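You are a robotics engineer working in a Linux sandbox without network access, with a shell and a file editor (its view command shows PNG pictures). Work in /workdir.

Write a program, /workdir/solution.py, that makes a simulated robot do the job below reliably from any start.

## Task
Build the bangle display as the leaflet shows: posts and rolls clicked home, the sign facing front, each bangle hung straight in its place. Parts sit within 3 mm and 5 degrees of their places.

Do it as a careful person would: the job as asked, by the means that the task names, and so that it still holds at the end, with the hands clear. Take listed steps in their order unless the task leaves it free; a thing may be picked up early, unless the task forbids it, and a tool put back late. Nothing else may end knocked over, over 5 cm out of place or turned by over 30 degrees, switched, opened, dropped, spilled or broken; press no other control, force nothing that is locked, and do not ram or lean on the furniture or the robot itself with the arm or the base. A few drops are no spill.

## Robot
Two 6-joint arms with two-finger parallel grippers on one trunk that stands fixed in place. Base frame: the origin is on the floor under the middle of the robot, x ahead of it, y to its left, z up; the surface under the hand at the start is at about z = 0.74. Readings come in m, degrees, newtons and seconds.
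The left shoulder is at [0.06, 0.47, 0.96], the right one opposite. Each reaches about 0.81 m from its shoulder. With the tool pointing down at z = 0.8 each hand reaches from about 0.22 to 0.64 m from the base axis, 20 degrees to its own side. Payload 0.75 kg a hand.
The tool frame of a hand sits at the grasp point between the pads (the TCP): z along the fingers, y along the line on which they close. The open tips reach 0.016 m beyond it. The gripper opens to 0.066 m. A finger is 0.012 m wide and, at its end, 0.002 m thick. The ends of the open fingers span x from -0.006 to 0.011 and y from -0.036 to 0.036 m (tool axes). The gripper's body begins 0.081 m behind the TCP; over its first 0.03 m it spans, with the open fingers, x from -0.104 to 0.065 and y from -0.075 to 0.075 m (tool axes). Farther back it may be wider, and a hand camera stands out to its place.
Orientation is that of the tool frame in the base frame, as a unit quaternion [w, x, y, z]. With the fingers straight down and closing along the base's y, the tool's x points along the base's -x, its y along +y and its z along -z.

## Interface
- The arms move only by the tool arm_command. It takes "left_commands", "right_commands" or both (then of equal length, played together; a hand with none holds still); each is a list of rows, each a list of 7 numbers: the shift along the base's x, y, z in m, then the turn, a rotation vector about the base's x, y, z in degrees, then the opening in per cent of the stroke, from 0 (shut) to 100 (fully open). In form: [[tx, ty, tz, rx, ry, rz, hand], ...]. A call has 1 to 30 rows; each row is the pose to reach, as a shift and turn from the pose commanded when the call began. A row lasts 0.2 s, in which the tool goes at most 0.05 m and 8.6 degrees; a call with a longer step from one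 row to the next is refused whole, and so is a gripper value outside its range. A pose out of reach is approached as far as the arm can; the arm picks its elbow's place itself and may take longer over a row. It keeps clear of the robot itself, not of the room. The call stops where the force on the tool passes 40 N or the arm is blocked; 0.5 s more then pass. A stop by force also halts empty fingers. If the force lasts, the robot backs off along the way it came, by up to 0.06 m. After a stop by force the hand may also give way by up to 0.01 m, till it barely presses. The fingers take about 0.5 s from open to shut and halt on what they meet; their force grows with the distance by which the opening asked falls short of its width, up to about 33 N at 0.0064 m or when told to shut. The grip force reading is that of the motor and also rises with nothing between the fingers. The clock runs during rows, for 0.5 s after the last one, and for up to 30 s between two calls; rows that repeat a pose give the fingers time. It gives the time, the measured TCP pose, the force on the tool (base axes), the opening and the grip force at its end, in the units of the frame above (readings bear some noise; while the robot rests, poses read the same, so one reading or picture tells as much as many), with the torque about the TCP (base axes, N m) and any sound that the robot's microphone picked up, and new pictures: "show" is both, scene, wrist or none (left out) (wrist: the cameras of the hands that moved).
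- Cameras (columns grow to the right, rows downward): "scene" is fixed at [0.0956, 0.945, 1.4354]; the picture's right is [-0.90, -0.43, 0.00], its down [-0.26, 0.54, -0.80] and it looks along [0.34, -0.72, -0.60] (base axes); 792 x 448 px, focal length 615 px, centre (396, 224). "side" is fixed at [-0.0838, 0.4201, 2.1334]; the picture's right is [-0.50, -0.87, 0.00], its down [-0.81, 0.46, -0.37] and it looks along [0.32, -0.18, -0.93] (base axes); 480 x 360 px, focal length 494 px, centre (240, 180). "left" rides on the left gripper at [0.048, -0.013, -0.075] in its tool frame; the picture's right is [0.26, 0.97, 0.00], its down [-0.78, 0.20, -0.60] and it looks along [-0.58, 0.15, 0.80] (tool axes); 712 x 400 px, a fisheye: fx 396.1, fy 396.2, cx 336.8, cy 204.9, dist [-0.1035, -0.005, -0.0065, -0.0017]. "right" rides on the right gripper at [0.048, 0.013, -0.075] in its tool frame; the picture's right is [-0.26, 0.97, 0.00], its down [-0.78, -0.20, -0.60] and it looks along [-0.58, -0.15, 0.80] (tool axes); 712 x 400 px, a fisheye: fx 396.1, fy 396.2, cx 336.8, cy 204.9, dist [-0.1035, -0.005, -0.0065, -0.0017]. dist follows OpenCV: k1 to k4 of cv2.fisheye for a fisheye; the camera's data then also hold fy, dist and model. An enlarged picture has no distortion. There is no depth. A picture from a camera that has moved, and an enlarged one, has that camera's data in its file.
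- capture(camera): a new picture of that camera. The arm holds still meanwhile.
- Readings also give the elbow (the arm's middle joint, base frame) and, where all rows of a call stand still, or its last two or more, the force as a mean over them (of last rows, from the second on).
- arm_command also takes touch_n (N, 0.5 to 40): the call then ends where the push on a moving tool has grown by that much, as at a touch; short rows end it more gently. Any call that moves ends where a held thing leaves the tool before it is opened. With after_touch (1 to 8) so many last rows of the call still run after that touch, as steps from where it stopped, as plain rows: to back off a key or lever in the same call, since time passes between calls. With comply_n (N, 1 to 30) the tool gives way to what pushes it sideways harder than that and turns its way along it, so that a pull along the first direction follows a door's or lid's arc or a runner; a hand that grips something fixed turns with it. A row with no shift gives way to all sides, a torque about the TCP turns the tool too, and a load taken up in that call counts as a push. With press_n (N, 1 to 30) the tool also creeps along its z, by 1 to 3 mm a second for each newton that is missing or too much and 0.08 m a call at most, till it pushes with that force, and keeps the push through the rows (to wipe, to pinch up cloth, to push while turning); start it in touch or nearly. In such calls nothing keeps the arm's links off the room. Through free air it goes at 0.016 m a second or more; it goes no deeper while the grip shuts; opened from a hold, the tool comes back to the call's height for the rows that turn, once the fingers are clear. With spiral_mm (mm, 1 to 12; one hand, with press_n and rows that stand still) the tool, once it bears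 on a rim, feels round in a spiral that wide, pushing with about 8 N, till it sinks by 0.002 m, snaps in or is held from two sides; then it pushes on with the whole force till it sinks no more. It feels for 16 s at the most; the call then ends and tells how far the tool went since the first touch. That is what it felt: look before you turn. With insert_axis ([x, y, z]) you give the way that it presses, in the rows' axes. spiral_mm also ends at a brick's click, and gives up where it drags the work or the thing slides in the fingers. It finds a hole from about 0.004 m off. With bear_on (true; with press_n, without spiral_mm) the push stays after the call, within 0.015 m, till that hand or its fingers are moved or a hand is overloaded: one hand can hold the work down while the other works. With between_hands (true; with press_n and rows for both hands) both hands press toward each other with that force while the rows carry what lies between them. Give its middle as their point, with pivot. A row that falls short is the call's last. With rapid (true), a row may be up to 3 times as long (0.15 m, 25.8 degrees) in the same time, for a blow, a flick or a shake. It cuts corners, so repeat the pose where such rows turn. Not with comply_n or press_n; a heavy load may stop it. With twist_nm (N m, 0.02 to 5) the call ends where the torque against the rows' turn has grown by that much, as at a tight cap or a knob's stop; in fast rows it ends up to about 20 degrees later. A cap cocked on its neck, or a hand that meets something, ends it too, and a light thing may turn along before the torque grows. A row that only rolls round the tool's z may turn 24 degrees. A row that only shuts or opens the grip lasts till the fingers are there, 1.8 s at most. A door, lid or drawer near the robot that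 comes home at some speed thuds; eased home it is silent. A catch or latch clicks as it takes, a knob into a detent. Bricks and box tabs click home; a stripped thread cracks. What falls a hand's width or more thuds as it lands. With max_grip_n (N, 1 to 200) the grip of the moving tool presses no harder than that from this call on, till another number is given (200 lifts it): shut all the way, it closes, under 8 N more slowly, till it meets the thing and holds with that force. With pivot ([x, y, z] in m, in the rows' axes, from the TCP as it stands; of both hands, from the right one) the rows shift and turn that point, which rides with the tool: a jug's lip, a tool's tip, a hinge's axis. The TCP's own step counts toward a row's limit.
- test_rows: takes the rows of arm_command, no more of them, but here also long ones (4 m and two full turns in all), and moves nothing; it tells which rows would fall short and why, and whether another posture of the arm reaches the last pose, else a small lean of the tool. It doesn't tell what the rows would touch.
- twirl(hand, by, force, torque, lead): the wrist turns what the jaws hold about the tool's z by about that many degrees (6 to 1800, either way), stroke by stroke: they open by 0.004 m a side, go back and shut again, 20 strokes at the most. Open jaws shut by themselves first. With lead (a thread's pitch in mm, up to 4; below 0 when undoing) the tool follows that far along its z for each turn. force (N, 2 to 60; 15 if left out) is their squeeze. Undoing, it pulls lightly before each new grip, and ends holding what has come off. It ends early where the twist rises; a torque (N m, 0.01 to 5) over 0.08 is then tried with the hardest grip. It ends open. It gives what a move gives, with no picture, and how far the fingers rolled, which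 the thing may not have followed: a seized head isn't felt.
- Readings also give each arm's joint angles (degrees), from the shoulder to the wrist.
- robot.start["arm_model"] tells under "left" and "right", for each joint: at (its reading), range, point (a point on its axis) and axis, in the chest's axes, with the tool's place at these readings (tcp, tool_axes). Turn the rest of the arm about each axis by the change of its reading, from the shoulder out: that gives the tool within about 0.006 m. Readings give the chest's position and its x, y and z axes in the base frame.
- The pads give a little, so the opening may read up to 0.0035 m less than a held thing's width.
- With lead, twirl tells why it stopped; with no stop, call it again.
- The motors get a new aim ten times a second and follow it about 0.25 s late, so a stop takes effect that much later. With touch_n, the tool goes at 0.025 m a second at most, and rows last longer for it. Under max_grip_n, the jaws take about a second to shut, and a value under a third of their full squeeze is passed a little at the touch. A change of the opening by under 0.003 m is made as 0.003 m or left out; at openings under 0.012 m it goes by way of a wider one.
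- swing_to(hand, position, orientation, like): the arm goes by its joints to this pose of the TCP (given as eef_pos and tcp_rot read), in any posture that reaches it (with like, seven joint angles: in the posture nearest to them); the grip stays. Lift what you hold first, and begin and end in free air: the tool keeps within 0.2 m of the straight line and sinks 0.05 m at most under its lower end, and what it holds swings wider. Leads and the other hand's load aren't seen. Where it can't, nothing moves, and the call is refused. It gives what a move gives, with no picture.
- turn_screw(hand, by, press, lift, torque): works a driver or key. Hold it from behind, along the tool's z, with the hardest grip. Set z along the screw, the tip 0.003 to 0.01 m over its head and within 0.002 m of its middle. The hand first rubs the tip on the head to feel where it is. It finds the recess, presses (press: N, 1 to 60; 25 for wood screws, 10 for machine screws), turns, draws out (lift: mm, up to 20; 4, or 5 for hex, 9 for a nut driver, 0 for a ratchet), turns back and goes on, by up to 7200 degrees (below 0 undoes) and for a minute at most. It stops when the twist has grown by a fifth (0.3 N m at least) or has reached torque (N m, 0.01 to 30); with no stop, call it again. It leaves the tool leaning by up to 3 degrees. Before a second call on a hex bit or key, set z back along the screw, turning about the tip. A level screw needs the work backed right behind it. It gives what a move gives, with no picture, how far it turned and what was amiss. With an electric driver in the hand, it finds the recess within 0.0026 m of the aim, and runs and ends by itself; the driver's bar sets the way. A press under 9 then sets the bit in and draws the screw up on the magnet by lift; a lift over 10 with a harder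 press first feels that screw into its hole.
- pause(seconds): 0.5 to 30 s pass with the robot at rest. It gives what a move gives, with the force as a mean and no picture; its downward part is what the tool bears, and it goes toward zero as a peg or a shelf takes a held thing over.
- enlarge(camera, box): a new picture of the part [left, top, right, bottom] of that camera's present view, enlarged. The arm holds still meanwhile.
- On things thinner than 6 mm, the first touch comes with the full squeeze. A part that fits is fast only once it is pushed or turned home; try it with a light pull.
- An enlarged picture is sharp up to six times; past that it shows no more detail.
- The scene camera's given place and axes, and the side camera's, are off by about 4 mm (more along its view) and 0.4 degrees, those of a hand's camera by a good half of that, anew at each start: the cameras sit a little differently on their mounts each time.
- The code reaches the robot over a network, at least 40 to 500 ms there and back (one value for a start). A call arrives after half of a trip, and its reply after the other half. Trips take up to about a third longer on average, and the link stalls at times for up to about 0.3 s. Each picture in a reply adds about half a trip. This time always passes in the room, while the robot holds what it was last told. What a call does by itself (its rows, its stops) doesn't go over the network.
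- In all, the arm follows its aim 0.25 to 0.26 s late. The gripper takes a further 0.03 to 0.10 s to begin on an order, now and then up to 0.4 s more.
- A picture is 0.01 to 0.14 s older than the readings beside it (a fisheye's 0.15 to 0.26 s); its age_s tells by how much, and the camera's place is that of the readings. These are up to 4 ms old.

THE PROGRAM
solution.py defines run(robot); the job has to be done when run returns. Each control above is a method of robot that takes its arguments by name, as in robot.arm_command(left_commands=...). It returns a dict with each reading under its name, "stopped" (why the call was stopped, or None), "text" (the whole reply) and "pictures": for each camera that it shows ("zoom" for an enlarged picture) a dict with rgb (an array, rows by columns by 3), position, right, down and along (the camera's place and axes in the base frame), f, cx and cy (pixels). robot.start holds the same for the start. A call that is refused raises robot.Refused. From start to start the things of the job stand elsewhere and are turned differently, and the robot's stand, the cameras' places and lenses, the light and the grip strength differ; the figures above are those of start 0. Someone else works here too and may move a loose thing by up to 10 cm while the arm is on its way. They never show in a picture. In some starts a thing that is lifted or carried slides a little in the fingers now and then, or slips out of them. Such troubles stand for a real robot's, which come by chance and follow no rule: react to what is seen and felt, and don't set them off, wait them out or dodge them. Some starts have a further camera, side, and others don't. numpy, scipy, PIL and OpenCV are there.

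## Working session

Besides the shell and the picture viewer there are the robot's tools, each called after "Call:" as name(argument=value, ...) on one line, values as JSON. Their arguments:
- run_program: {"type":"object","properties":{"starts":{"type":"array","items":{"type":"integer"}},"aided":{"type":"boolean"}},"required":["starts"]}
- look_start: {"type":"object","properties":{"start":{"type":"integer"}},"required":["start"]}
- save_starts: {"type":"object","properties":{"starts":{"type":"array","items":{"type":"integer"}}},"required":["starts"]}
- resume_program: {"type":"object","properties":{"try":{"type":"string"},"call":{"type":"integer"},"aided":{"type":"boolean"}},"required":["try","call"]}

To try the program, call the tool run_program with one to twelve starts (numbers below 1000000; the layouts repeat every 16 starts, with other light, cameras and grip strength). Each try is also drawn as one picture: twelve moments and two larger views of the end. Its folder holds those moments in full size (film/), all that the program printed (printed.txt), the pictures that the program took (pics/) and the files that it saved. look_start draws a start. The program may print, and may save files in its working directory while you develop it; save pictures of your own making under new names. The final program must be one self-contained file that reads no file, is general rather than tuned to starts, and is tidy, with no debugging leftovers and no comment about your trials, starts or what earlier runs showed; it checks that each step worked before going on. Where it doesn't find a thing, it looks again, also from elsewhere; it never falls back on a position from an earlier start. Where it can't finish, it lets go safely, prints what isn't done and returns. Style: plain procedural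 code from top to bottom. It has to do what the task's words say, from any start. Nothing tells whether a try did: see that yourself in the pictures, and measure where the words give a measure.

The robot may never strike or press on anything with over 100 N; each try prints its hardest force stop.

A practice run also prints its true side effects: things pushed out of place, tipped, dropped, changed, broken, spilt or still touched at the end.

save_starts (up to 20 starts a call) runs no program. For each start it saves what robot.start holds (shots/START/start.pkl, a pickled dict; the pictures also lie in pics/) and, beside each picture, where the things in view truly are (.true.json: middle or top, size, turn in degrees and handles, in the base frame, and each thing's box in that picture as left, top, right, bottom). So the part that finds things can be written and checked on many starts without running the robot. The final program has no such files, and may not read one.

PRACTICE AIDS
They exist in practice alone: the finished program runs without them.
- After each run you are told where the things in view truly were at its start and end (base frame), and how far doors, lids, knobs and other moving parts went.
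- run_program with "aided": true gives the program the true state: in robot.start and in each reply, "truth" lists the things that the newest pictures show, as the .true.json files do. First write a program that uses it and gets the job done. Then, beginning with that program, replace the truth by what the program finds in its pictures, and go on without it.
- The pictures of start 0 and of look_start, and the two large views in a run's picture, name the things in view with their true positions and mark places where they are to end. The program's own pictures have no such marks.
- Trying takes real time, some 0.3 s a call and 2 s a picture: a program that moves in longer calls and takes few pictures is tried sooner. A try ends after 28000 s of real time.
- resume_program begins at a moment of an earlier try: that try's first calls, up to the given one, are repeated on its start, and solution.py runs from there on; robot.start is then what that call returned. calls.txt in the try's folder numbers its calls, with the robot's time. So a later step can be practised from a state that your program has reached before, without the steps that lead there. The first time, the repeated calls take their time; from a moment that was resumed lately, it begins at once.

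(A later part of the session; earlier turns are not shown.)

```bash
cd /workdir && cat src/e_plan.py
```

```text
# ---------------------------------------------------------------- ways through the room

TRAVEL = np.array([0.6, 0.6, 0.45, 0.2, 0.25, 0.15])    # metres moved for each radian of each joint
PARK = {hand: np.array([-12 * side, -22, 108, 0, 75, 0]) * DEG for hand, side in SIDE.items()}


def hand_things(T, opening):
    return [(BODY, T)] + [(FINGERS[side], T @ shift(0, side * opening / 2, 0)) for side in (-1, 1)]


def arm_things(hand, q=None):
    arm = ARM[hand]
    points, lines, _ = chain(hand, arm["q"] if q is None else q)
    links = [(LINK, pose(axes(lines[1], points[k + 1] - points[k]), points[k])) for k in (1, 2)]
    return hand_things(tool(hand, q), arm["width"]) + links


def room(*left_out):
    """All that stands about, but for the arms and the things named."""
    things = [(STAND, pose())] + [(SHAPES[name], T) for name, T in PLACES.items() if name not in left_out]
    return things + ([(CLUTTER, pose(p=PLACES["plinth"][:3, 3]))] if "plinth" in PLACES else [])


def hand_beads(T, opening):
    """Middles and radii of the beads that fill a hand at each pose, opened that wide."""
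    beads = np.r_[FINGER_BEADS, BODY_BEADS]
    sides = np.r_[np.sign(FINGER_BEADS[:, 1]), np.zeros(len(BODY_BEADS))]
    return carry(T, beads[:, :3] + np.reshape(opening, (-1, 1, 1)) / 2 * sides[:, None] * Y), beads[:, 3]


def arm_clearance(hand, q, opening, things, load=None):
    """How far the arm, with a load (name, grasp), stays off the things and off the table at each posture."""
    T = tool(hand, q)
    centres, radii = hand_beads(T, opening)
    if load:
        beads = BEADS[load[0]]
        centres, radii = np.concatenate([centres, carry(T @ inverse(load[1]), beads[:, :3])], 1), np.r_[radii, beads[:, 3]]
    points = chain(hand, q)[0]
    fore = points[:, 2:3] + np.linspace(0, 0.85, 6)[:, None] * (points[:, 3:4] - points[:, 2:3])
    return (np.minimum(clearance(centres, radii, things), clearance(fore, np.full(6, 0.045), things)),
            (centres[..., 2] - radii).min(1) - TABLE)


def strain(q):
    """How unfit each posture is for fine work: near a joint's end, stretched out or with a straight wrist."""
    room_left = np.minimum(q - LOW, HIGH - q) / DEG
    cost = ((np.interp(room_left, (0, 6, 14), (8, 1, 0))).sum(-1) + np.interp(q[..., 2] / DEG, (28, 42, 58), (12, 1, 0))
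            + np.interp(abs(q[..., 4]) / DEG, (8, 28), (4, 0)) + np.interp(abs(q[..., 3]) / DEG, (60, 170), (0, 1.5))
            + 0.3 * abs(q[..., 5]) / np.pi)
    return np.nan_to_num(cost, nan=np.inf)


def lane_postures(hand, lanes):
    """For each lane of tool poses: the strain of its better posture, and the postures along it."""
    cost, q = np.full(len(lanes), np.inf), np.zeros(lanes.shape[:2] + (6,))
    near = np.flatnonzero(np.isfinite(postures(hand, lanes[:, 0])[..., 0]).any(1))
    both = postures(hand, lanes[near])
    costs = np.where(np.ptp(both, axis=1).max(-1) < 45 * DEG, strain(both).max(1), np.inf)
    cost[near], q[near] = costs.min(1), both[np.arange(len(near)), :, costs.argmin(1)]
    return cost, q


def between_postures(a, b, step):
    return np.linspace(a, b, int(np.linalg.norm((b - a) * TRAVEL) / step) + 2)


def way_to(hand, goal, opening):
    """Postures, joined by straight moves of the joints, that lead to the goal without touching anything."""
    arm = ARM[hand]
    things = room(arm["held"]) + arm_things(OTHER[hand])
    load = (arm["held"], arm["grasp"]) if arm["held"] else None

    def margin(q):
        return np.minimum(*arm_clearance(hand, q, opening, things, load))

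    ends = np.array([arm["q"], goal])
    tight = margin(ends)

    def free(a, b):
        q = between_postures(a, b, 0.012)
        away = np.linalg.norm((q[:, None] - ends) * TRAVEL, axis=2)
        return (margin(q) >= (tight - 0.002 + 0.12 * away).min(1).clip(max=0.022)).all()

    if free(*ends):
        return list(ends)
    trees = [[[end]] for end in ends]
    for count in range(1500):
        grown, other = trees[count % 2], trees[1 - count % 2]
        wish = ends[0] + RANDOM.uniform(-0.1, 1.1) * (ends[1] - ends[0]) + RANDOM.normal(size=6) * 0.45 - np.eye(6)[1] * 0.35
        branch = min(grown, key=lambda path: np.linalg.norm((path[-1] - wish) * TRAVEL))
        step = wish.clip(LOW, HIGH) - branch[-1]
        tip = branch[-1] + step * min(1, RANDOM.uniform(0.03, 0.25) / np.linalg.norm(step * TRAVEL))
        if not free(branch[-1], tip):
            continue
        grown.append(branch + [tip])
        facing = min(other, key=lambda path: np.linalg.norm((path[-1] - tip) * TRAVEL))
        if free(tip, facing[-1]):
            path = (grown[-1] + facing[::-1])[::1 - 2 * (count % 2)]
            short = path[:1]
            while len(path) > 1:
                k = next((k for k in range(len(path) - 1, 1, -1) if free(path[0], path[k])), 1)
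                path = path[k:]
                short.append(path[0])
            return short
    raise Setback(f"no free way for the {hand} arm")


def go(robot, hand, goal, opening=None):
    """Takes the arm to a posture through free air; the fingers change only once it is there."""
    arm = ARM[hand]
    arm["trim"] = np.zeros(6)
    for _ in range(3):
        corners = way_to(hand, goal, arm["width"])
        path = corners[:1]
        for a, b in zip(corners, corners[1:]):
            steps = between_postures(a, b, 0.03)
            path += [(steps[0] + steps[1]) / 2, *steps[1:-1], (steps[-2] + steps[-1]) / 2, b]
        play(robot, hand, led(hand, path))
        if arm["adrift"] or abs(arm["q"] - goal).max() > 6 * DEG:
            swing(robot, hand, goal)
        if abs(arm["q"] - goal).max() < 10 * DEG:
            if opening is not None and abs(opening - arm["opening"]) > 0.003:
                grip(robot, hand, opening)
            return
    raise Setback(f"the {hand} arm does not get there")


def park(robot, hand):
    if abs(ARM[hand]["q"] - PARK[hand]).max() > 8 * DEG or ARM[hand]["opening"] < OPEN:
        go(robot, hand, PARK[hand], OPEN)


# ---------------------------------------------------------------- grasps

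STANDOFF, LIFT, PASSING = 0.045, 0.04, 5.0


def kind_of(name):
    return name.split()[-1]


def bites(name):
    """Where fingers may close on a part (mm): middle, closing line, way in, width, how far the tips go past, cost."""
    around = about(1, np.arange(24) * 15 * DEG)
    if kind_of(name) == "bangle":
        return [((-34, 0, 0), R @ X, R @ Y, 9.6, past, cost + (0.8 if 0.1 < abs(R[0, 0]) < 0.99 else 0))
                for R in about(2, np.array([-60, -30, -15, 0, 15, 30, 60, 90]) * DEG) for past, cost in ((4, 0.3), (8, 0))]
    if kind_of(name) == "roll":
        return [((0, y, 25), R @ X, R @ Z, 26, past, cost + y / 14)
                for R in around for y in (0, 12, 26, 42, 58) for past, cost in ((8, 0), (4, 1.5))]
    if kind_of(name) == "post":
        a, b, length = SHAPES[name][0]["half"] * 2 / MM
        return [((0, 0, z), line, way, width, depth / 2 - 1 + more, cost + abs(z - 0.6 * length) / 40 - more / 20)
                for line, way, width, depth, cost in ((Y, X, b, a, 0.3), (X, Y, a, b, 0.5))
                for z in np.linspace(22, length - 12, 7) for more in (0, 6)]
    return ([((0, y, 30), X, -Z, 12, 7, abs(y) / 20) for y in (-20, 0, 20)] + [((0, 0, 10), X, Z, 12, 7, 2)]
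            + [((0, 28 * s, 28), X, -s * Y, 12, 7, 2) for s in (-1, 1)]
            + [((0, y, 20), Z, s * X, 40, 5, 2) for s in (-1, 1) for y in (-24, 0, 24)])


def grasps_of(name):
    """Tool poses in the part's frame, with the width that each closes on and its cost."""
    found = []
    for middle, line, way, width, past, cost in bites(name):
        for lean in np.array([-56, -42, -28, -14, 0, 14, 28, 42, 56]) * DEG:
            pad = np.array([4, 0, 15.5 - (past - 6 * abs(np.sin(lean))) / np.cos(lean)])
            for R in (axes(s * line, turn(line * lean) @ way) for s in (1, -1)):
                found.append((pose(R, (middle - R @ pad) * MM), width * MM, cost + 1.6 * lean ** 2))
    grasps, widths, costs = map(np.array, zip(*found))
    fine = clearance(*hand_beads(grasps, widths + 0.008), [(SHAPES[name], pose())]) > 0.0022
    return grasps[fine], widths[fine], costs[fine]


def likenesses(name):
    """The turns that leave a part as it was."""
    halves = pose(about(2, np.array([0] if name == "sign" else [0, np.pi])))
    if kind_of(name) != "bangle":
        return halves
    return (halves[:, None] @ pose(about(1, np.arange(24) * 15 * DEG))).reshape(-1, 4, 4)


def seat(name):
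    carrier, place = STEPS[name]
    if kind_of(name) == "bangle":
        return pose(PLACES["plinth"][:3, :3], carry(PLACES[carrier], (0, place[1], 0.025)) + (HANG - 0.025) * Z)
    return PLACES[carrier] @ shift(*place)


def leaning(side, x, y, z, back, over):
    """The sign against its seat: its lowest corner shifted by so many mm, the rest leant back and over it."""
    corner = np.array([0.006, 0.04 * side, 0])
    return twisted(pose(), np.r_[np.array([x, y * side, z]) * MM, -side * over * DEG, back * DEG, 0], corner)


def lead_in(name):
    """Poses against a part's seat, through which it is brought there."""
    if kind_of(name) == "bangle":
        return [shift(0, y * np.sign(STEPS[name][1][1]), 0.011) for y in (0.058, 0.028, 0)] + [pose()]
    if name == "sign":
        return [shift(0, 0, 0.05)] + [leaning(side, -2.5, -4, z, 6, 7) for side in (-1, 1) for z in (28, 12)] + [pose()]
    return [shift(0, 0, z) for z in (0.05, 0.033, 0.017, 0)]


def way_out(name):
    """Offsets along which a part is taken from where it is: off the roll that it is threaded on, else straight up."""
    for rail in ("black roll", "cream roll"):
        if kind_of(name) == "bangle" and rail in BUILT:
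            x, y, z = carry(inverse(PLACES[rail]), PLACES[name][:3, 3]) - 0.025 * Z
            if np.hypot(x, z) < RING - ROLL and abs(y) < 0.09:
                way = [(-x, np.sign(y) * far, -0.004 - z) for far in np.linspace(0, 0.108 - abs(y), 3)]
                return list(way @ PLACES[rail][:3, :3].T)
    return [LIFT * Z]


def backed(T, by):
    return T @ shift(0, 0, -by)


def rate(hand, name, T, grasps, widths, placing):
    """The cost of taking a part at T, or of placing it there, with each grasp; its best likeness and postures."""
    turns = likenesses(name)
    at = (T @ turns[:, None] @ grasps).reshape(-1, 4, 4)
    widths = np.tile(widths, len(turns))
    if placing:
        lane = [(T @ step @ inverse(T) @ at, widths) for step in lead_in(name)]
        lane += [(backed(at, by), widths + 0.014) for by in (0, 0.02, STANDOFF)]
    else:
        lane = [(backed(at, STANDOFF), 0 * widths + OPEN)] + [(moved(at, offset), widths) for offset in way_out(name)]
        lane += [(backed(at, by), np.minimum(widths + 0.022, OPEN)) for by in (0.02, 0)]
    cost, q = lane_postures(hand, np.stack([poses for poses, _ in lane], 1))
    tightest, things = np.full(len(at), 0.03), room(name)
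    for k in range(len(lane))[::-1]:
        live = np.flatnonzero(np.isfinite(cost))
        gap, height = arm_clearance(hand, q[live, k], lane[k][1][live], things)
        tightest[live] = np.minimum(tightest[live], gap)
        cost[live[(gap < 0.002) | (height < -0.0005)]] = np.inf
    cost = (cost + 4 * ramp(-tightest, -0.010, -0.002)).reshape(len(turns), -1)
    best = cost.argmin(0)
    return cost.min(0), turns[best], q.reshape(len(turns), len(grasps), -1, 6)[best, np.arange(len(grasps))]


def second_grasps(name, first, width, grasps, widths, costs, count):
    """The cheapest grasps (cost, tool pose, width) that the other hand can add to the first one."""
    turns = likenesses(name)[::2 if kind_of(name) == "bangle" else 1]
    order = np.argsort(costs)[:count]
    order = order[np.isfinite(costs[order])]
    seconds = (turns[:, None] @ grasps[order]).reshape(-1, 4, 4)
    widths, costs = np.tile(widths[order], len(turns)), np.tile(costs[order], len(turns))
    gaps = np.full(len(seconds), 0.03)
    for ours, theirs, opening in ((0, 0, widths + 0.022), (0, STANDOFF, OPEN + 0 * widths), (0.025, 0, widths)):
        live = np.flatnonzero((gaps > 0.005) & (seconds[:, :3, 2] @ first[:3, 2] < 0.35))
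        gaps[np.setdiff1d(np.arange(len(gaps)), live)] = 0
        gaps[live] = np.minimum(gaps[live], clearance(*hand_beads(backed(seconds[live], theirs), opening[live]),
                                                      hand_things(backed(first, ours), width + 0.016)))
    costs = np.where(gaps > 0.005, costs + 3 * ramp(-gaps, -0.016, -0.005), np.inf)
    return [(costs[k], seconds[k], widths[k]) for k in np.argsort(costs) if np.isfinite(costs[k])]


def meeting(name, giver, first, second):
    """Cost and postures (giver's, taker's at its standoff) to pass a part, over the table before the plinth."""
    taker = OTHER[giver]
    middle = np.array([np.clip(PLACES["plinth"][0, 3] - 0.14, 0.33, 0.44), 0, 0.98])
    turns = random_turns(1500)
    parts = pose(turns, middle + RANDOM.uniform(-1, 1, (1500, 3)) * [0.03, 0.1, 0.07] - turns @ first[:3, 3])
    cost, ours = lane_postures(giver, np.stack([parts @ first, parts @ backed(first, STANDOFF)], 1))
    more, theirs = lane_postures(taker, np.stack([parts @ backed(second, STANDOFF), parts @ second], 1))
    cost += more
    for k in np.argsort(cost)[:25]:
        if np.isfinite(cost[k]):
            links = arm_things(giver, ours[k, 0])[-2:]
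            gaps = (arm_clearance(giver, ours[k], OPEN, room(name), (name, first))
                    + arm_clearance(taker, theirs[k], OPEN, room(name) + links))
            if np.min(gaps) > 0.022:
                return cost[k], ours[k, 0], theirs[k, 0]
    return np.inf, None, None


def placing_costs(name):
    grasps, widths, costs = grasps_of(name)
    return grasps, widths, costs, {hand: costs + rate(hand, name, seat(name), grasps, widths, True)[0] for hand in SIDE}


def choose_pick(name):
    """The hand, grasp, width and standoff posture for taking a part, with an eye to how it will go on from there."""
    grasps, widths, costs, onward = placing_costs(name)
    choices = []
    for hand in SIDE:
        taking, turns, q = rate(hand, name, PLACES[name], grasps, widths, False)
        taking += RANDOM.uniform(0, 0.3, len(taking)) + STATE["misses"] * RANDOM.uniform(0, 0.6, len(taking))
        total = taking + np.minimum(onward[hand], costs + 4 * PASSING)
        for k in np.argsort(taking + 0.4 * costs)[:60]:
            least = taking[k] + 0.4 * costs[k] + PASSING
            if least + onward[OTHER[hand]].min() < total.min():
                seconds = second_grasps(name, grasps[k], widths[k], grasps, widths, onward[OTHER[hand]], 60)
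                total[k] = min([total[k]] + [least + cost for cost, _, _ in seconds[:1]])
        k = total.argmin()
        choices.append((total[k], hand, turns[k] @ grasps[k], widths[k], q[k, 0]))
    cost, *choice = min(choices, key=score)
    if not np.isfinite(cost):
        raise Setback(f"no grasp reaches the {name}")
    return choice


def choose_pass(name, giver):
    """The other hand's grasp and width, and both postures, for passing a part on; nothing where that does not help."""
    grasps, widths, _, onward = placing_costs(name)
    first, width, choices = ARM[giver]["grasp"], ARM[giver]["width"], []
    for cost, second, second_width in second_grasps(name, first, width, grasps, widths, onward[OTHER[giver]], 400)[:40]:
        if choices and cost > min(choices, key=score)[0] - 0.5:
            break
        more, ours, theirs = meeting(name, giver, first, second)
        choices.append((cost + more, second, second_width, ours, theirs))
    cost, *choice = min(choices, key=score, default=(np.inf,))
    return choice if cost < 4 * PASSING else None


def choose_rest(name, hand):
    """The part's pose and the posture above it for laying it down where it is well taken anew."""
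    arm, count = ARM[hand], 4000
    flat_turns = np.concatenate([rest @ likenesses(name) for rest, _ in rests(name)])[:, :3, :3]
    turns = np.r_[about(2, RANDOM.uniform(0, 2 * np.pi, count)) @ RANDOM.choice(flat_turns, count), random_turns(count)]
    parts = pose(turns, RANDOM.uniform((0.3, -0.36, 0), (0.56, 0.36, 0), (2 * count, 3)) - turns @ middle_of(name))
    beads, (fingers, radii) = carry(parts, BEADS[name][:, :3]), hand_beads(parts @ arm["grasp"], arm["width"] + 0.016)
    lowest = (beads[..., 2] - BEADS[name][:, 3]).min(1)
    rise = TABLE + 0.002 - np.minimum(lowest, (fingers[..., 2] - radii).min(1))
    parts = moved(parts, rise[:, None] * Z)
    T = parts @ arm["grasp"]
    cost, q = lane_postures(hand, np.stack([moved(T, LIFT * Z), T, backed(T, STANDOFF)], 1))
    cost += 600 * (np.r_[lowest[:count], beads[count:, :, 2].max(1) + 0.01] + rise - TABLE)
    grasps, widths, costs, onward = placing_costs(name)
    choices = []
    for k in np.argsort(cost + RANDOM.uniform(0, 4, len(cost)))[:min(600, np.isfinite(cost).sum())]:
        if arm_clearance(hand, q[k], OPEN, room(name), (name, arm["grasp"]))[0].min() > 0.024:
            anew = [rate(each, name, parts[k], grasps, widths, False)[0] + np.minimum(onward[each], costs + 2 * PASSING)
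                    for each in SIDE]
            choices.append((cost[k] + min(np.min(anew), 4 * PASSING), parts[k], q[k, 0]))
            if min(choices, key=score)[0] < 5 + len(choices) / 8:
                break
    if not choices:
        raise Setback(f"no room to lay the {name} down")
    return min(choices, key=score)[1:]
```

```bash
cd /workdir && cat src/f_find.py
```

```text
# ---------------------------------------------------------------- looking

def camera(hand, q=None):
    return tool(hand, q) @ ARM[hand]["mount"]


def camera_pose(picture):
    R = np.column_stack([picture["right"], picture["down"], picture["along"]])
    return pose(Rotation.from_matrix(R).as_matrix(), picture["position"])


def dress(picture, hand):
    """Adds to a hand camera's picture its pose, its colour layers and what hides the room in it."""
    picture = dict(picture, hand=hand, q=ARM[hand]["q"], T=camera(hand), screens=arm_things(OTHER[hand]))
    STATE[hand, "table"] = prepare(picture, STATE.get((hand, "table")))
    picture["free"] = unhidden(picture, hand_things(tool(hand), ARM[hand]["width"])[1:], 0.02)
    if "dist" in picture:
        rows, columns = np.indices(picture["free"].shape)
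        picture["free"][np.hypot(columns - picture["cx"], rows - picture["cy"]) > 0.9 * picture["f"]] = 0
        if ARM[hand]["width"] > OPEN - 0.003:
            STATE[hand, "lens"] = dict(picture, T=pose())
    return picture


def look(robot, hand, points=None):
    """A picture from the hand's camera: whole, or enlarged round the points."""
    if points is None:
        return dress(robot.capture(camera=hand)["pictures"][hand], hand)
    lens = STATE[hand, "lens"]
    pixels, size = project(lens, carry(inverse(camera(hand)), points)), np.array(lens["free"].shape[::-1])
    half = np.clip(np.ptp(pixels, axis=0).max() / 2 + 35, 90, size[1] / 2)
    middle = np.clip((pixels.min(0) + pixels.max(0)) / 2, half, size - half)
    reply = robot.enlarge(camera=hand, box=[int(v) for v in (*(middle - half), *(middle + half))])
    return dress(reply["pictures"]["zoom"], hand)


def loose(*left_out):
    return [(SHAPES[name], T) for name, T in PLACES.items() if name not in BUILT and name not in left_out]


def error_levers(hand, q):
    """How the camera's pose against the plinth follows from the errors of both arms and of the plinth's pose."""
    T = camera(hand, q)
    eye, H, k = T[:3, 3], np.zeros((6, 39)), 18 * (hand == "right")
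    H[:, k:k + 6] = levers(hand, q, eye)
    H[:, k + 6:k + 12] = np.eye(6)
    H[:3, k + 9:k + 12] = np.cross(np.eye(3), eye - SHOULDER[hand]).T
    H[:3, k + 12:k + 15] = H[3:, k + 15:k + 18] = T[:3, :3]
    H[:, 36:] = -np.eye(6)[:, [0, 1, 5]]
    H[:3, 38] = -np.cross(Z, eye - PLACES["plinth"][:3, 3])
    return H, H[:, k:k + 6] @ np.diag(PLAY ** 2) @ H[:, k:k + 6].T + spread(0.0006, 0.1 * DEG)


def sighting(picture, group, slack):
    """Fits the group to a picture whose pose is as unsure as the calibration and that slack make it."""
    H, noise = error_levers(picture["hand"], picture["q"])
    return fit([picture], group, loose(), H @ STATE["doubt"] @ H.T + noise + slack, picture["T"][:3, 3])


def anchor(picture):
    """Takes the picture's true pose from the display that it shows, and improves the calibration by it."""
    hand, group = picture["hand"], [(SHAPES[name], PLACES[name]) for name in BUILT]
    picture["T"] = camera(hand, picture["q"])
    for slack in (spread(0.001, 0.2 * DEG), spread(0.006, 1.2 * DEG)):
        motion, share, left = sighting(picture, group, slack)
        if share > 0.55:
            break
    else:
        return False
    H, noise = error_levers(hand, picture["q"])
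    noise = noise + 3 * left
    miss = twist_between(picture["T"], inverse(motion) @ picture["T"])
    if miss @ np.linalg.solve(H @ STATE["doubt"] @ H.T + noise, miss) > 40:
        STATE["doubt"][36:, 36:] += np.diag([0.005, 0.005, 2 * DEG]) ** 2
    gain = STATE["doubt"] @ H.T @ np.linalg.inv(H @ STATE["doubt"] @ H.T + noise)
    STATE["doubt"] = STATE["doubt"] - gain @ H @ STATE["doubt"]
    errors = gain @ miss
    for (each, arm), error in zip(ARM.items(), errors[:36].reshape(2, 18)):
        arm["offsets"] = arm["offsets"] + error[:6]
        arm["base"] = twisted(arm["base"], error[6:12], SHOULDER[each])
        arm["mount"] = arm["mount"] @ pose(turn(error[15:]), error[12:15])
        if arm["held"]:
            PLACES[arm["held"]] = tool(each) @ inverse(arm["grasp"])
    nudge = twisted(pose(), np.r_[errors[36:38], 0, 0, 0, errors[38]], PLACES["plinth"][:3, 3])
    for name in BUILT:
        PLACES[name] = nudge @ PLACES[name]
    picture["T"] = nudge @ inverse(motion) @ picture["T"]
    return True


def marks_of(name):
    """Some points spread over a thing, in its own frame."""
    beads = BEADS[name][:, :3]
    if name == "plinth":
        return np.array([(x, y, 25) for x in (-68, -20, 45, 68) for y in (-83, 0, 83)]) * MM
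    if name == "sign":
        return np.array([(x, y, z) for x in (-7, 0) for y in (-38, -13, 13, 38) for z in (2, 20, 38)]) * MM
    return beads[np.linspace(0, len(beads) - 1, min(len(beads), 16)).astype(int)]


def view_point(hand, names, before):
    """Cost and posture from which the hand's camera sees the things best, from another side than before."""
    marks = [carry(PLACES[name], marks_of(name)) for name in names]
    middle = 0.65 * marks[0].mean(0) + 0.35 * marks[-1].mean(0)
    count, lens = 5000, STATE[hand, "lens"]
    ways = about(2, RANDOM.uniform(0, 2 * np.pi, count)) @ about(1, RANDOM.uniform(12, 72, count) * DEG) @ Z
    spots = np.c_[RANDOM.uniform(-0.15, 0.15, count) + 0.03 * SIDE[hand], RANDOM.uniform(-0.22, 0.05, count), np.ones(count)]
    R = axes(RANDOM.normal(size=(count, 3)), -ways) @ np.swapaxes(axes(Y, spots), 1, 2)
    eyes = pose(R, middle + ways * RANDOM.uniform(0.19, 0.33, (count, 1)))
    q = np.r_[postures(hand, eyes @ inverse(ARM[hand]["mount"])).reshape(-1, 6), ARM[hand]["q"][None]]
    eyes = np.r_[np.repeat(eyes, 2, 0), camera(hand)[None]]
    ways, far = unit(eyes[:, :3, 3] - middle), np.linalg.norm(eyes[:, :3, 3] - middle, axis=1)
    travel = np.linalg.norm((q - ARM[hand]["q"]) * TRAVEL, axis=1)
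    cost = 0.4 * strain(q) + 1.2 * np.nan_to_num(travel) + 0.3 * (travel > 0) + 7 * far + 9 * (far > 0.36)
    cost += 1.5 * ramp(ways[:, 2], 0.8, 1) + 1.5 * ramp(-ways[:, 2], -0.5, -0.3)
    for picture in before:
        cost += 5 * ramp(abs(ways @ unit(picture["T"][:3, 3] - middle)), 0.3, 0.95)
    live = np.argsort(cost)[:900]
    live = live[np.isfinite(cost[live])]
    things = room() + arm_things(OTHER[hand])
    for ahead in STATE["lane"] if ARM[OTHER[hand]]["held"] else []:
        things += arm_things(OTHER[hand], ahead)
    live = live[np.minimum(*arm_clearance(hand, q[live], OPEN, things)) > 0.026][:400]
    if not len(live):
        return np.inf, None
    for name, points, weight in zip(names, marks, (9, 4)):
        inside = sample(lens["free"], project(lens, carry(inverse(eyes[live]), points))) > 0.5
        hiding = room(name) + arm_things(OTHER[hand]) + ([(SHAPES[name], PLACES[name])] if name == "sign" else [])
        seen = in_sight(np.repeat(eyes[live, :3, 3], len(points), 0), np.tile(points, (len(live), 1)), hiding,
                        -0.0062 if name == "sign" else 0.0).reshape(inside.shape)
        cost[live] += weight * (1 - (seen & inside).mean(1))
        if name == "sign":
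            cost[live] += 3 * ramp(-abs(ways[live] @ PLACES[name][:3, 0]), -0.5, -0.2)
    best = live[cost[live].argmin()]
    return cost[best], q[best]


def close_look(robot, hands, names, before):
    """Brings the best placed of the hands to a good view of the things and takes an enlarged picture."""
    _, q, hand = min((view_point(hand, names, before) + (hand,) for hand in hands), key=score)
    if q is None:
        raise Setback(f"no view of the {names[0]}")
    if abs(q - ARM[hand]["q"]).max() > 0 or ARM[hand]["opening"] < OPEN:
        go(robot, hand, q, OPEN)
    return look(robot, hand, np.concatenate([carry(PLACES[name], marks_of(name)) for name in names]))


# ---------------------------------------------------------------- finding things

AREA = np.array([(0.17, -0.65), (0.92, 0.75)])    # the corners of the table's part in which things are sought
AKIN = {"cream": "marble", "marble": "cream", "wood": "orange", "orange": "wood", "purple": "pink", "pink": "purple"}


def corners_of(name):
    return np.concatenate([shape["centre"] + shape["half"] * [(i, j, k) for i in (-1, 1) for j in (-1, 1) for k in (-1, 1)]
                           for shape in SHAPES[name] if shape["kind"] != "hole"])


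def middle_of(name):
    return (corners_of(name).min(0) + corners_of(name).max(0)) / 2


def rests(name):
    """The ways in which a thing can rest on a flat top, centred over the origin."""
    side, edge = about(1, 90 * DEG), about(0, 90 * DEG)
    turns = {"bangle": [edge], "post": [side, edge], "roll": [np.eye(3), side], "sign": [np.eye(3), side]}
    for R in turns.get(kind_of(name), [np.eye(3)]):
        corners = corners_of(name) @ R.T
        low, high = corners.min(0), corners.max(0)
        yield pose(R, -np.r_[(low + high)[:2] / 2, low[2]]), high - low


def probes(name, rest):
    """Points within a thing, and which of them lie in its main shape."""
    if name == "leaflet":
        points = [(-0.096 + 0.5 * z, y, z) for y in np.linspace(-0.2, 0.2, 7) for z in (0.008, 0.05, 0.12, 0.2)]
        return np.array(points), np.ones(len(points), bool)
    sets = []
    for shape in SHAPES[name]:
        if shape["kind"] != "hole":
            points = beads_in([shape])[:, :3]
            sets.append(points[::len(points) // 20 + 1])
        if shape["kind"] == "solid":
            rim = np.unique(np.r_[shape["a"], shape["b"]], axis=0)
            rim = rim[::len(rim) // 12 + 1]
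            sets[-1] = np.r_[sets[-1], rim - (rim - shape["centre"]) / shape["half"] * 0.002]
    points = np.concatenate(sets)
    return carry(rest, points), np.arange(len(points)) < len(sets[0])


def surround(name, size):
    """Pairs of points (low, high) just beside a thing that rests on the table."""
    if name == "leaflet":
        beside = [(-0.11, y, 0) for y in np.linspace(-0.2, 0.2, 8)]
        return np.array([beside + [(x, y, 0) for x in (-0.1, -0.08, -0.06) for y in (-0.225, 0.225)]] * 2)
    if kind_of(name) == "bangle":
        beside = np.concatenate([about(2, np.arange(n) * 2 * np.pi / n) @ X * r for r, n in ((0.02, 6), (0.047, 14))])
    else:
        (a, b), run = size[:2] / 2 + 0.006, np.linspace(-0.7, 0.7, 5)
        beside = np.array([p for s in (-1, 1) for t in run for p in ((s * a, t * b, 0), (t * a, s * b, 0))])
    return np.array([beside, beside + size[2] * Z])


def likeness(name, views, within, beside, T):
    """How well the thing's colours, and the table beside it, fit at each pose in the views (picture, free pixels)."""
    own, (points, main) = SHAPES[name][0]["colour"], within
    sums = np.zeros((4, len(T)))
    for picture, free in views:
        pixels = project(picture, carry(T, points))
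        seen, like = sample(free, pixels), sample(layer(picture, own), pixels)
        like[:, ~main] = np.maximum(0.6 * like, sample(layer(picture, "wood"), pixels))[:, ~main]
        sums[:2] += [(seen * like).mean(1), seen.mean(1)]
        if len(beside):
            low, high = (project(picture, carry(T, level)) for level in beside)
            seen = np.minimum(sample(free, low), sample(free, high))
            odd = np.minimum(*(np.maximum(sample(layer(picture, own), p), 0.5 - 0.5 * sample(layer(picture, "table"), p))
                               for p in (low, high)))
            sums[2:] += [(seen * odd).mean(1), seen.mean(1)]
    if len(beside):
        return sums[0] / (sums[1] + 0.15) - (sums[2] + 0.04) / (sums[3] + 0.15)
    return sums[0] / (sums[1] + 0.5) - ramp(-carry(T, points)[..., 2].min(1), 0.002 - TABLE, 0.02 - TABLE)


def views_for(name, pictures):
    """Each picture with the pixels that tell about the thing: no other thing covers them, or none of its colour."""
    own = SHAPES[name][0]["colour"]
    others = [(SHAPES[other], T) for other, T in PLACES.items() if other not in (name, "leaflet")]
    alike = [([shape for shape in shapes if shape.get("colour") in (own, AKIN.get(own))], T) for shapes, T in others]
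    alike += [(STAND, pose())] + [(SHAPES[other], PLACES[other]) for other in {"leaflet"} & set(PLACES) - {name}]
    return [(picture, picture["free"] * unhidden(picture, alike + picture["screens"], 0.006)
             * np.maximum(unhidden(picture, others, 0.006), layer(picture, own))) for picture in pictures]


def evolve(merit_of, T, step, rounds):
    """The best merit and pose that a random search finds from these poses on."""
    for shrink in np.geomspace(1, 0.08, rounds):
        best = T[np.argsort(-merit_of(T))[:30]]
        many, twists = np.repeat(best, 16, 0), RANDOM.normal(size=(480, 6)) * step * shrink
        T = np.r_[best, pose(turn(twists[:, 3:]) @ many[:, :3, :3], many[:, :3, 3] + twists[:, :3])]
    merit = merit_of(T)
    return merit.max(), T[merit.argmax()]


def colour_votes(name, views, spots):
    """For each spot, in how many of the views it shows the thing's colour, and in how many it shows at all."""
    votes = np.zeros((2, len(spots)))
    for picture, free in views:
        pixels = project(picture, spots.reshape(-1, 300, 3))
        seen = sample(free, pixels).ravel() > 0.5
        votes += [seen & (sample(layer(picture, SHAPES[name][0]["colour"]), pixels).ravel() > 0.5), seen]
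    return votes


def tries_at(seeds, points, R):
    """Poses with these turns that lay one of the points on one of the seeds."""
    inner = points[RANDOM.integers(len(points), size=len(R))]
    return pose(R, seeds[RANDOM.integers(len(seeds), size=len(R))] - (R @ inner[..., None])[..., 0])


def search(name, pictures):
    """For each way of resting on the table, the likeness and pose at which the pictures show the thing; the best first."""
    views, found = views_for(name, pictures), []
    spots = RANDOM.uniform((*AREA[0], TABLE + 0.008), (*AREA[1], TABLE + 0.008), (90000, 3))
    seeds = spots[colour_votes(name, views, spots)[0] > 0]
    for rest, size in rests(name) if len(seeds) > 2 else []:
        within, beside = probes(name, rest), surround(name, size)
        T = tries_at(seeds, within[0], about(2, RANDOM.uniform(0, 2 * np.pi, 2500)))
        T[:, 2, 3] = TABLE
        step = np.array([size[:2].max() / 12, size[:2].max() / 12, 0, 0, 0, 0.15])
        merit, T = evolve(lambda T: likeness(name, views, within, beside, T), T, step, 6)
        found.append((merit, T @ rest))
    return sorted((each for each in found if each[0] > 0.3), key=lambda each: -each[0])


def search_freely(name, pictures):
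    """The same for a thing that may lie, lean or hang in any way; this takes views from two sides."""
    views, rest = views_for(name, pictures), shift(*-middle_of(name))
    spots = np.r_[RANDOM.uniform((*AREA[0], TABLE), (*AREA[1], TABLE + 0.04), (150000, 3)),
                  RANDOM.uniform((-0.14, -0.16, 0), (0.14, 0.16, 0.24), (150000, 3)) + PLACES["plinth"][:3, 3]]
    shown, seen = colour_votes(name, views, spots)
    seeds, within = spots[(shown > 1) & (shown > 0.6 * seen)], probes(name, rest)
    if len(seeds) < 3:
        return []
    step = np.repeat([0.006, 0.2], 3)
    found = [evolve(lambda T: likeness(name, views, within, [], T), tries_at(seeds, within[0], random_turns(3000)), step, 14)
             for _ in range(3)]
    return sorted(((merit, T @ rest) for merit, T in found if merit > 0.35), key=lambda each: -each[0])


def reversals(name, T):
    """The poses with nearly the same outline as this one."""
    lines = {"plinth": [Z], "post": [X], "sign": [X, Y, Z]}.get(kind_of(name), [])
    return [T] + [T @ twisted(pose(), np.r_[0, 0, 0, line * np.pi], middle_of(name)) for line in lines]


def lettering(picture, T):
    """How well the sign's face toward the camera agrees with this pose: letters high on its front, a blank back."""
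    facing = -unit(picture["T"][:3, 3] - carry(T, 0.02 * Z)) @ T[:3, 0]
    bands = []
    for heights in (range(23, 33), range(7, 17)):
        points = carry(T, np.array([(-6.1 * np.sign(facing), y, z) for y in range(-32, 33) for z in heights]) * MM)
        pixels = project(picture, points)
        seen = in_sight(picture["T"][:3, 3], points, room("sign") + picture["screens"], 0.002)
        seen &= sample(picture["free"], pixels).ravel() > 0.5
        light = sample(picture["lab"], pixels)[seen, 0, 0]
        bands.append(np.mean(light > np.percentile(light, 25) + 12) if seen.sum() > 100 else 0)
    if abs(facing) < 0.15:
        return 0.0
    return bands[0] - bands[1] if facing > 0 else 0.1 - max(bands)


def agreement(name, pictures, T):
    """The share of the thing's points in sight that show its colour."""
    shape = SHAPES[name][0]
    points, votes = carry(T, beads_in([shape])[:, :3]), []
    for picture in pictures:
        pixels = project(picture, points)
        seen = in_sight(picture["T"][:3, 3], points, room(name) + picture["screens"], 0.001)
        seen &= sample(picture["free"], pixels).ravel() > 0.5
        like = cv2.dilate(layer(picture, shape["colour"], 0.2), np.ones((5, 5)))
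        votes += list(sample(like, pixels).ravel()[seen])
    return np.mean(votes) if len(votes) > 2 else 0.0


def refine(name, pictures, T, doubt):
    """The share of the thing's outline that the pictures show near this pose, and its pose there."""
    middle = carry(T, BEADS[name][:, :3].mean(0))
    motion, share, _ = fit(pictures, [(SHAPES[name], T)], room(name), doubt, middle)
    return share * ramp(agreement(name, pictures, motion @ T), 0.3, 0.7), motion @ T


def refine_widely(name, pictures, T, doubt):
    """The same, with a wider search where the first one shows little."""
    found = [refine(name, pictures, T, doubt)]
    for wider in (4, 12):
        if max(found, key=score)[0] < 0.75:
            found.append(refine(name, pictures, refine(name, pictures, T, doubt * wider)[1], doubt))
    return max(found, key=score)


def right_way(name, pictures, T):
    """Of the poses with this outline, the one that the pictures bear out, and whether they leave no doubt."""
    poses, votes = reversals(name, T), []
    if len(poses) == 1:
        return T, True
    for U in poses:
        fits = [(picture, *refine(name, [picture], U, spread(0.002, DEG))) for picture in pictures]
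        votes.append(sum(lettering(picture, V) + 0.03 * V[2, 2] if name == "sign" else share for picture, share, V in fits))
    return poses[np.argmax(votes)], np.diff(np.sort(votes))[-1] > 0.045


def flat(metres, radians):
    """The doubt in the pose of a thing that rests on a flat top."""
    return np.diag([metres, metres, 0.002, DEG, DEG, radians]) ** 2


def look_round(robot):
    """Pictures from high over the table, each aimed at what has been seen least."""
    pictures = []
    for hand, side in SIDE.items():
        park(robot, OTHER[hand])
        spots = np.array([(x, side * y, TABLE) for x in np.linspace(0.21, 0.8, 12) for y in np.linspace(-0.16, 0.52, 12)])
        wanted = 1.3 - ramp(spots[:, 0], 0.5, 0.8)
        for _ in range(4):
            x, y, heading, lean = RANDOM.uniform((0.24, 0, -120, -35), (0.52, 0.45, 120, 20), (500, 4)).T
            q = postures(hand, pose(about(2, heading * DEG) @ about(1, np.pi - lean * DEG), np.c_[x, side * y, 0 * x + 1.07]))
            q = q[strain(q) < 1.2]
            gap, height = arm_clearance(hand, q, OPEN, room() + arm_things(OTHER[hand]))
            q, lens = q[(gap > 0.028) & (height > 0.29)], STATE[hand, "lens"]
            local = carry(inverse(camera(hand, q)), spots)
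            sees = sample(lens["free"], project(lens, local)) * ramp(-np.linalg.norm(local, axis=2), -0.8, -0.5)
            best = np.argmax(sees @ wanted / wanted.sum() - 0.12 * np.linalg.norm((q - ARM[hand]["q"]) * TRAVEL, axis=1))
            go(robot, hand, q[best], OPEN)
            pictures.append(look(robot, hand))
            wanted *= 1 - 0.75 * sees[best]
    return pictures


def find_plinth(pictures):
    """Finds the plinth by its outline and sockets, and moves all that is built on it along."""
    before = {name: PLACES.pop(name) for name in BUILT if name in PLACES}
    choices = []
    for picture in pictures:
        for _, T in search("plinth", [picture]):
            for PLACES["plinth"] in reversals("plinth", T):
                motion, share, _ = sighting(picture, [(SHAPES["plinth"], PLACES["plinth"])], spread(0.004, DEG))
                choices.append((share, PLACES.pop("plinth"), picture))
    PLACES.update(before)
    share, T, picture = max(choices, key=score, default=(0, None, None))
    if share < (0.5 if before else 0.7):
        return False
    if before:
        T = min(reversals("plinth", T), key=lambda U: apart(U, before["plinth"])[1])
    PLACES.update({name: T @ inverse(before["plinth"]) @ place for name, place in before.items()}, plinth=T)
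    STATE["doubt"][36:, 36:] += np.diag([0.02, 0.02, 5 * DEG]) ** 2
    return anchor(picture)


def place_pictures(pictures):
    """Calibrates on the pictures that show the display, and tells whether some do."""
    anchored = sum(anchor(picture) for picture in pictures) if "plinth" in PLACES else 0
    for picture in pictures:
        picture["T"] = camera(picture["hand"], picture["q"])
    return anchored > 1


def find_missing(pictures, freely):
    for name in SHAPES:
        if name not in PLACES:
            found = search(name, pictures)
            if freely and name in STEPS and max(found, key=score, default=[0])[0] < 0.5:
                found = search_freely(name, pictures) + found
            for _, T in found[:1]:
                PLACES[name] = T


def survey(robot):
    """Finds the plinth, calibrates both arms on it, and finds all else that is not where it was."""
    for _ in range(3):
        pictures = look_round(robot)
        if place_pictures(pictures) or find_plinth(pictures) and place_pictures(pictures):
            for name in [name for name in STEPS if name in PLACES and name not in BUILT]:
                if agreement(name, pictures, PLACES[name]) < 0.4:
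                    del PLACES[name]
            find_missing(pictures, STATE["part"] is not None)
            if len(PLACES) == len(SHAPES):
                return
    if "plinth" not in PLACES:
        raise Setback("the plinth is not to be found")


def locate(robot, name):
    """Finds out exactly how a loose part lies, looking again from elsewhere until that is beyond doubt."""
    pictures = []
    for _ in range(5):
        if name not in PLACES:
            break
        picture = close_look(robot, SIDE, [name], pictures[-2:])
        pictures.append(picture)
        anchor(picture)
        fits = [refine(name, [picture], T, flat(0.004, 3 * DEG)) for _, T in search(name, [picture])]
        if len(pictures) > 1 and max(fits, key=score, default=[0])[0] < 0.8:
            fits += [refine_widely(name, pictures[-3:], T, spread(0.003, 4 * DEG))
                     for _, T in search_freely(name, pictures[-3:]) + [(0, PLACES[name])]]
        share, T = max(fits, key=score, default=(0, None))
        if share > 0.8 - 0.07 * len(pictures):
            PLACES[name], sure = right_way(name, pictures[-3:], T)
            if sure or len(pictures) > 2:
                return
        elif agreement(name, [picture], PLACES[name]) < 0.3:
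            wider = search(name, [look(robot, picture["hand"])])
            if wider and wider[0][0] > 0.45:
                PLACES[name], pictures = wider[0][1], []
    PLACES.pop(name, None)
    raise Setback(f"the {name} is not to be found")


def observe(robot, name, hands, doubt):
    """Measures a part's pose against the display from two sides."""
    holder, pictures, anchored = holder_of(name), [], []
    for _ in range(5):
        picture = close_look(robot, hands, [name, STEPS[name][0]], pictures[-1:] if len(anchored) > 1 else pictures)
        pictures.append(picture)
        if anchor(picture):
            anchored.append((picture, inverse(PLACES["plinth"]) @ picture["T"], ARM[holder or "left"]["q"]))
        if len(anchored) < 2:
            continue
        steady = [dict(each, T=(tool(holder) @ inverse(tool(holder, q)) if holder else pose()) @ PLACES["plinth"] @ T)
                  for each, T, q in anchored]
        share, T = refine_widely(name, steady, PLACES[name], doubt)
        if share > 0.6:
            turned, sure = right_way(name, steady, T)
            PLACES[name] = turned if sure else T
            if holder:
                ARM[holder]["grasp"] = inverse(PLACES[name]) @ tool(holder)
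            return
    raise Setback(f"the {name} is not seen where it should be")
```

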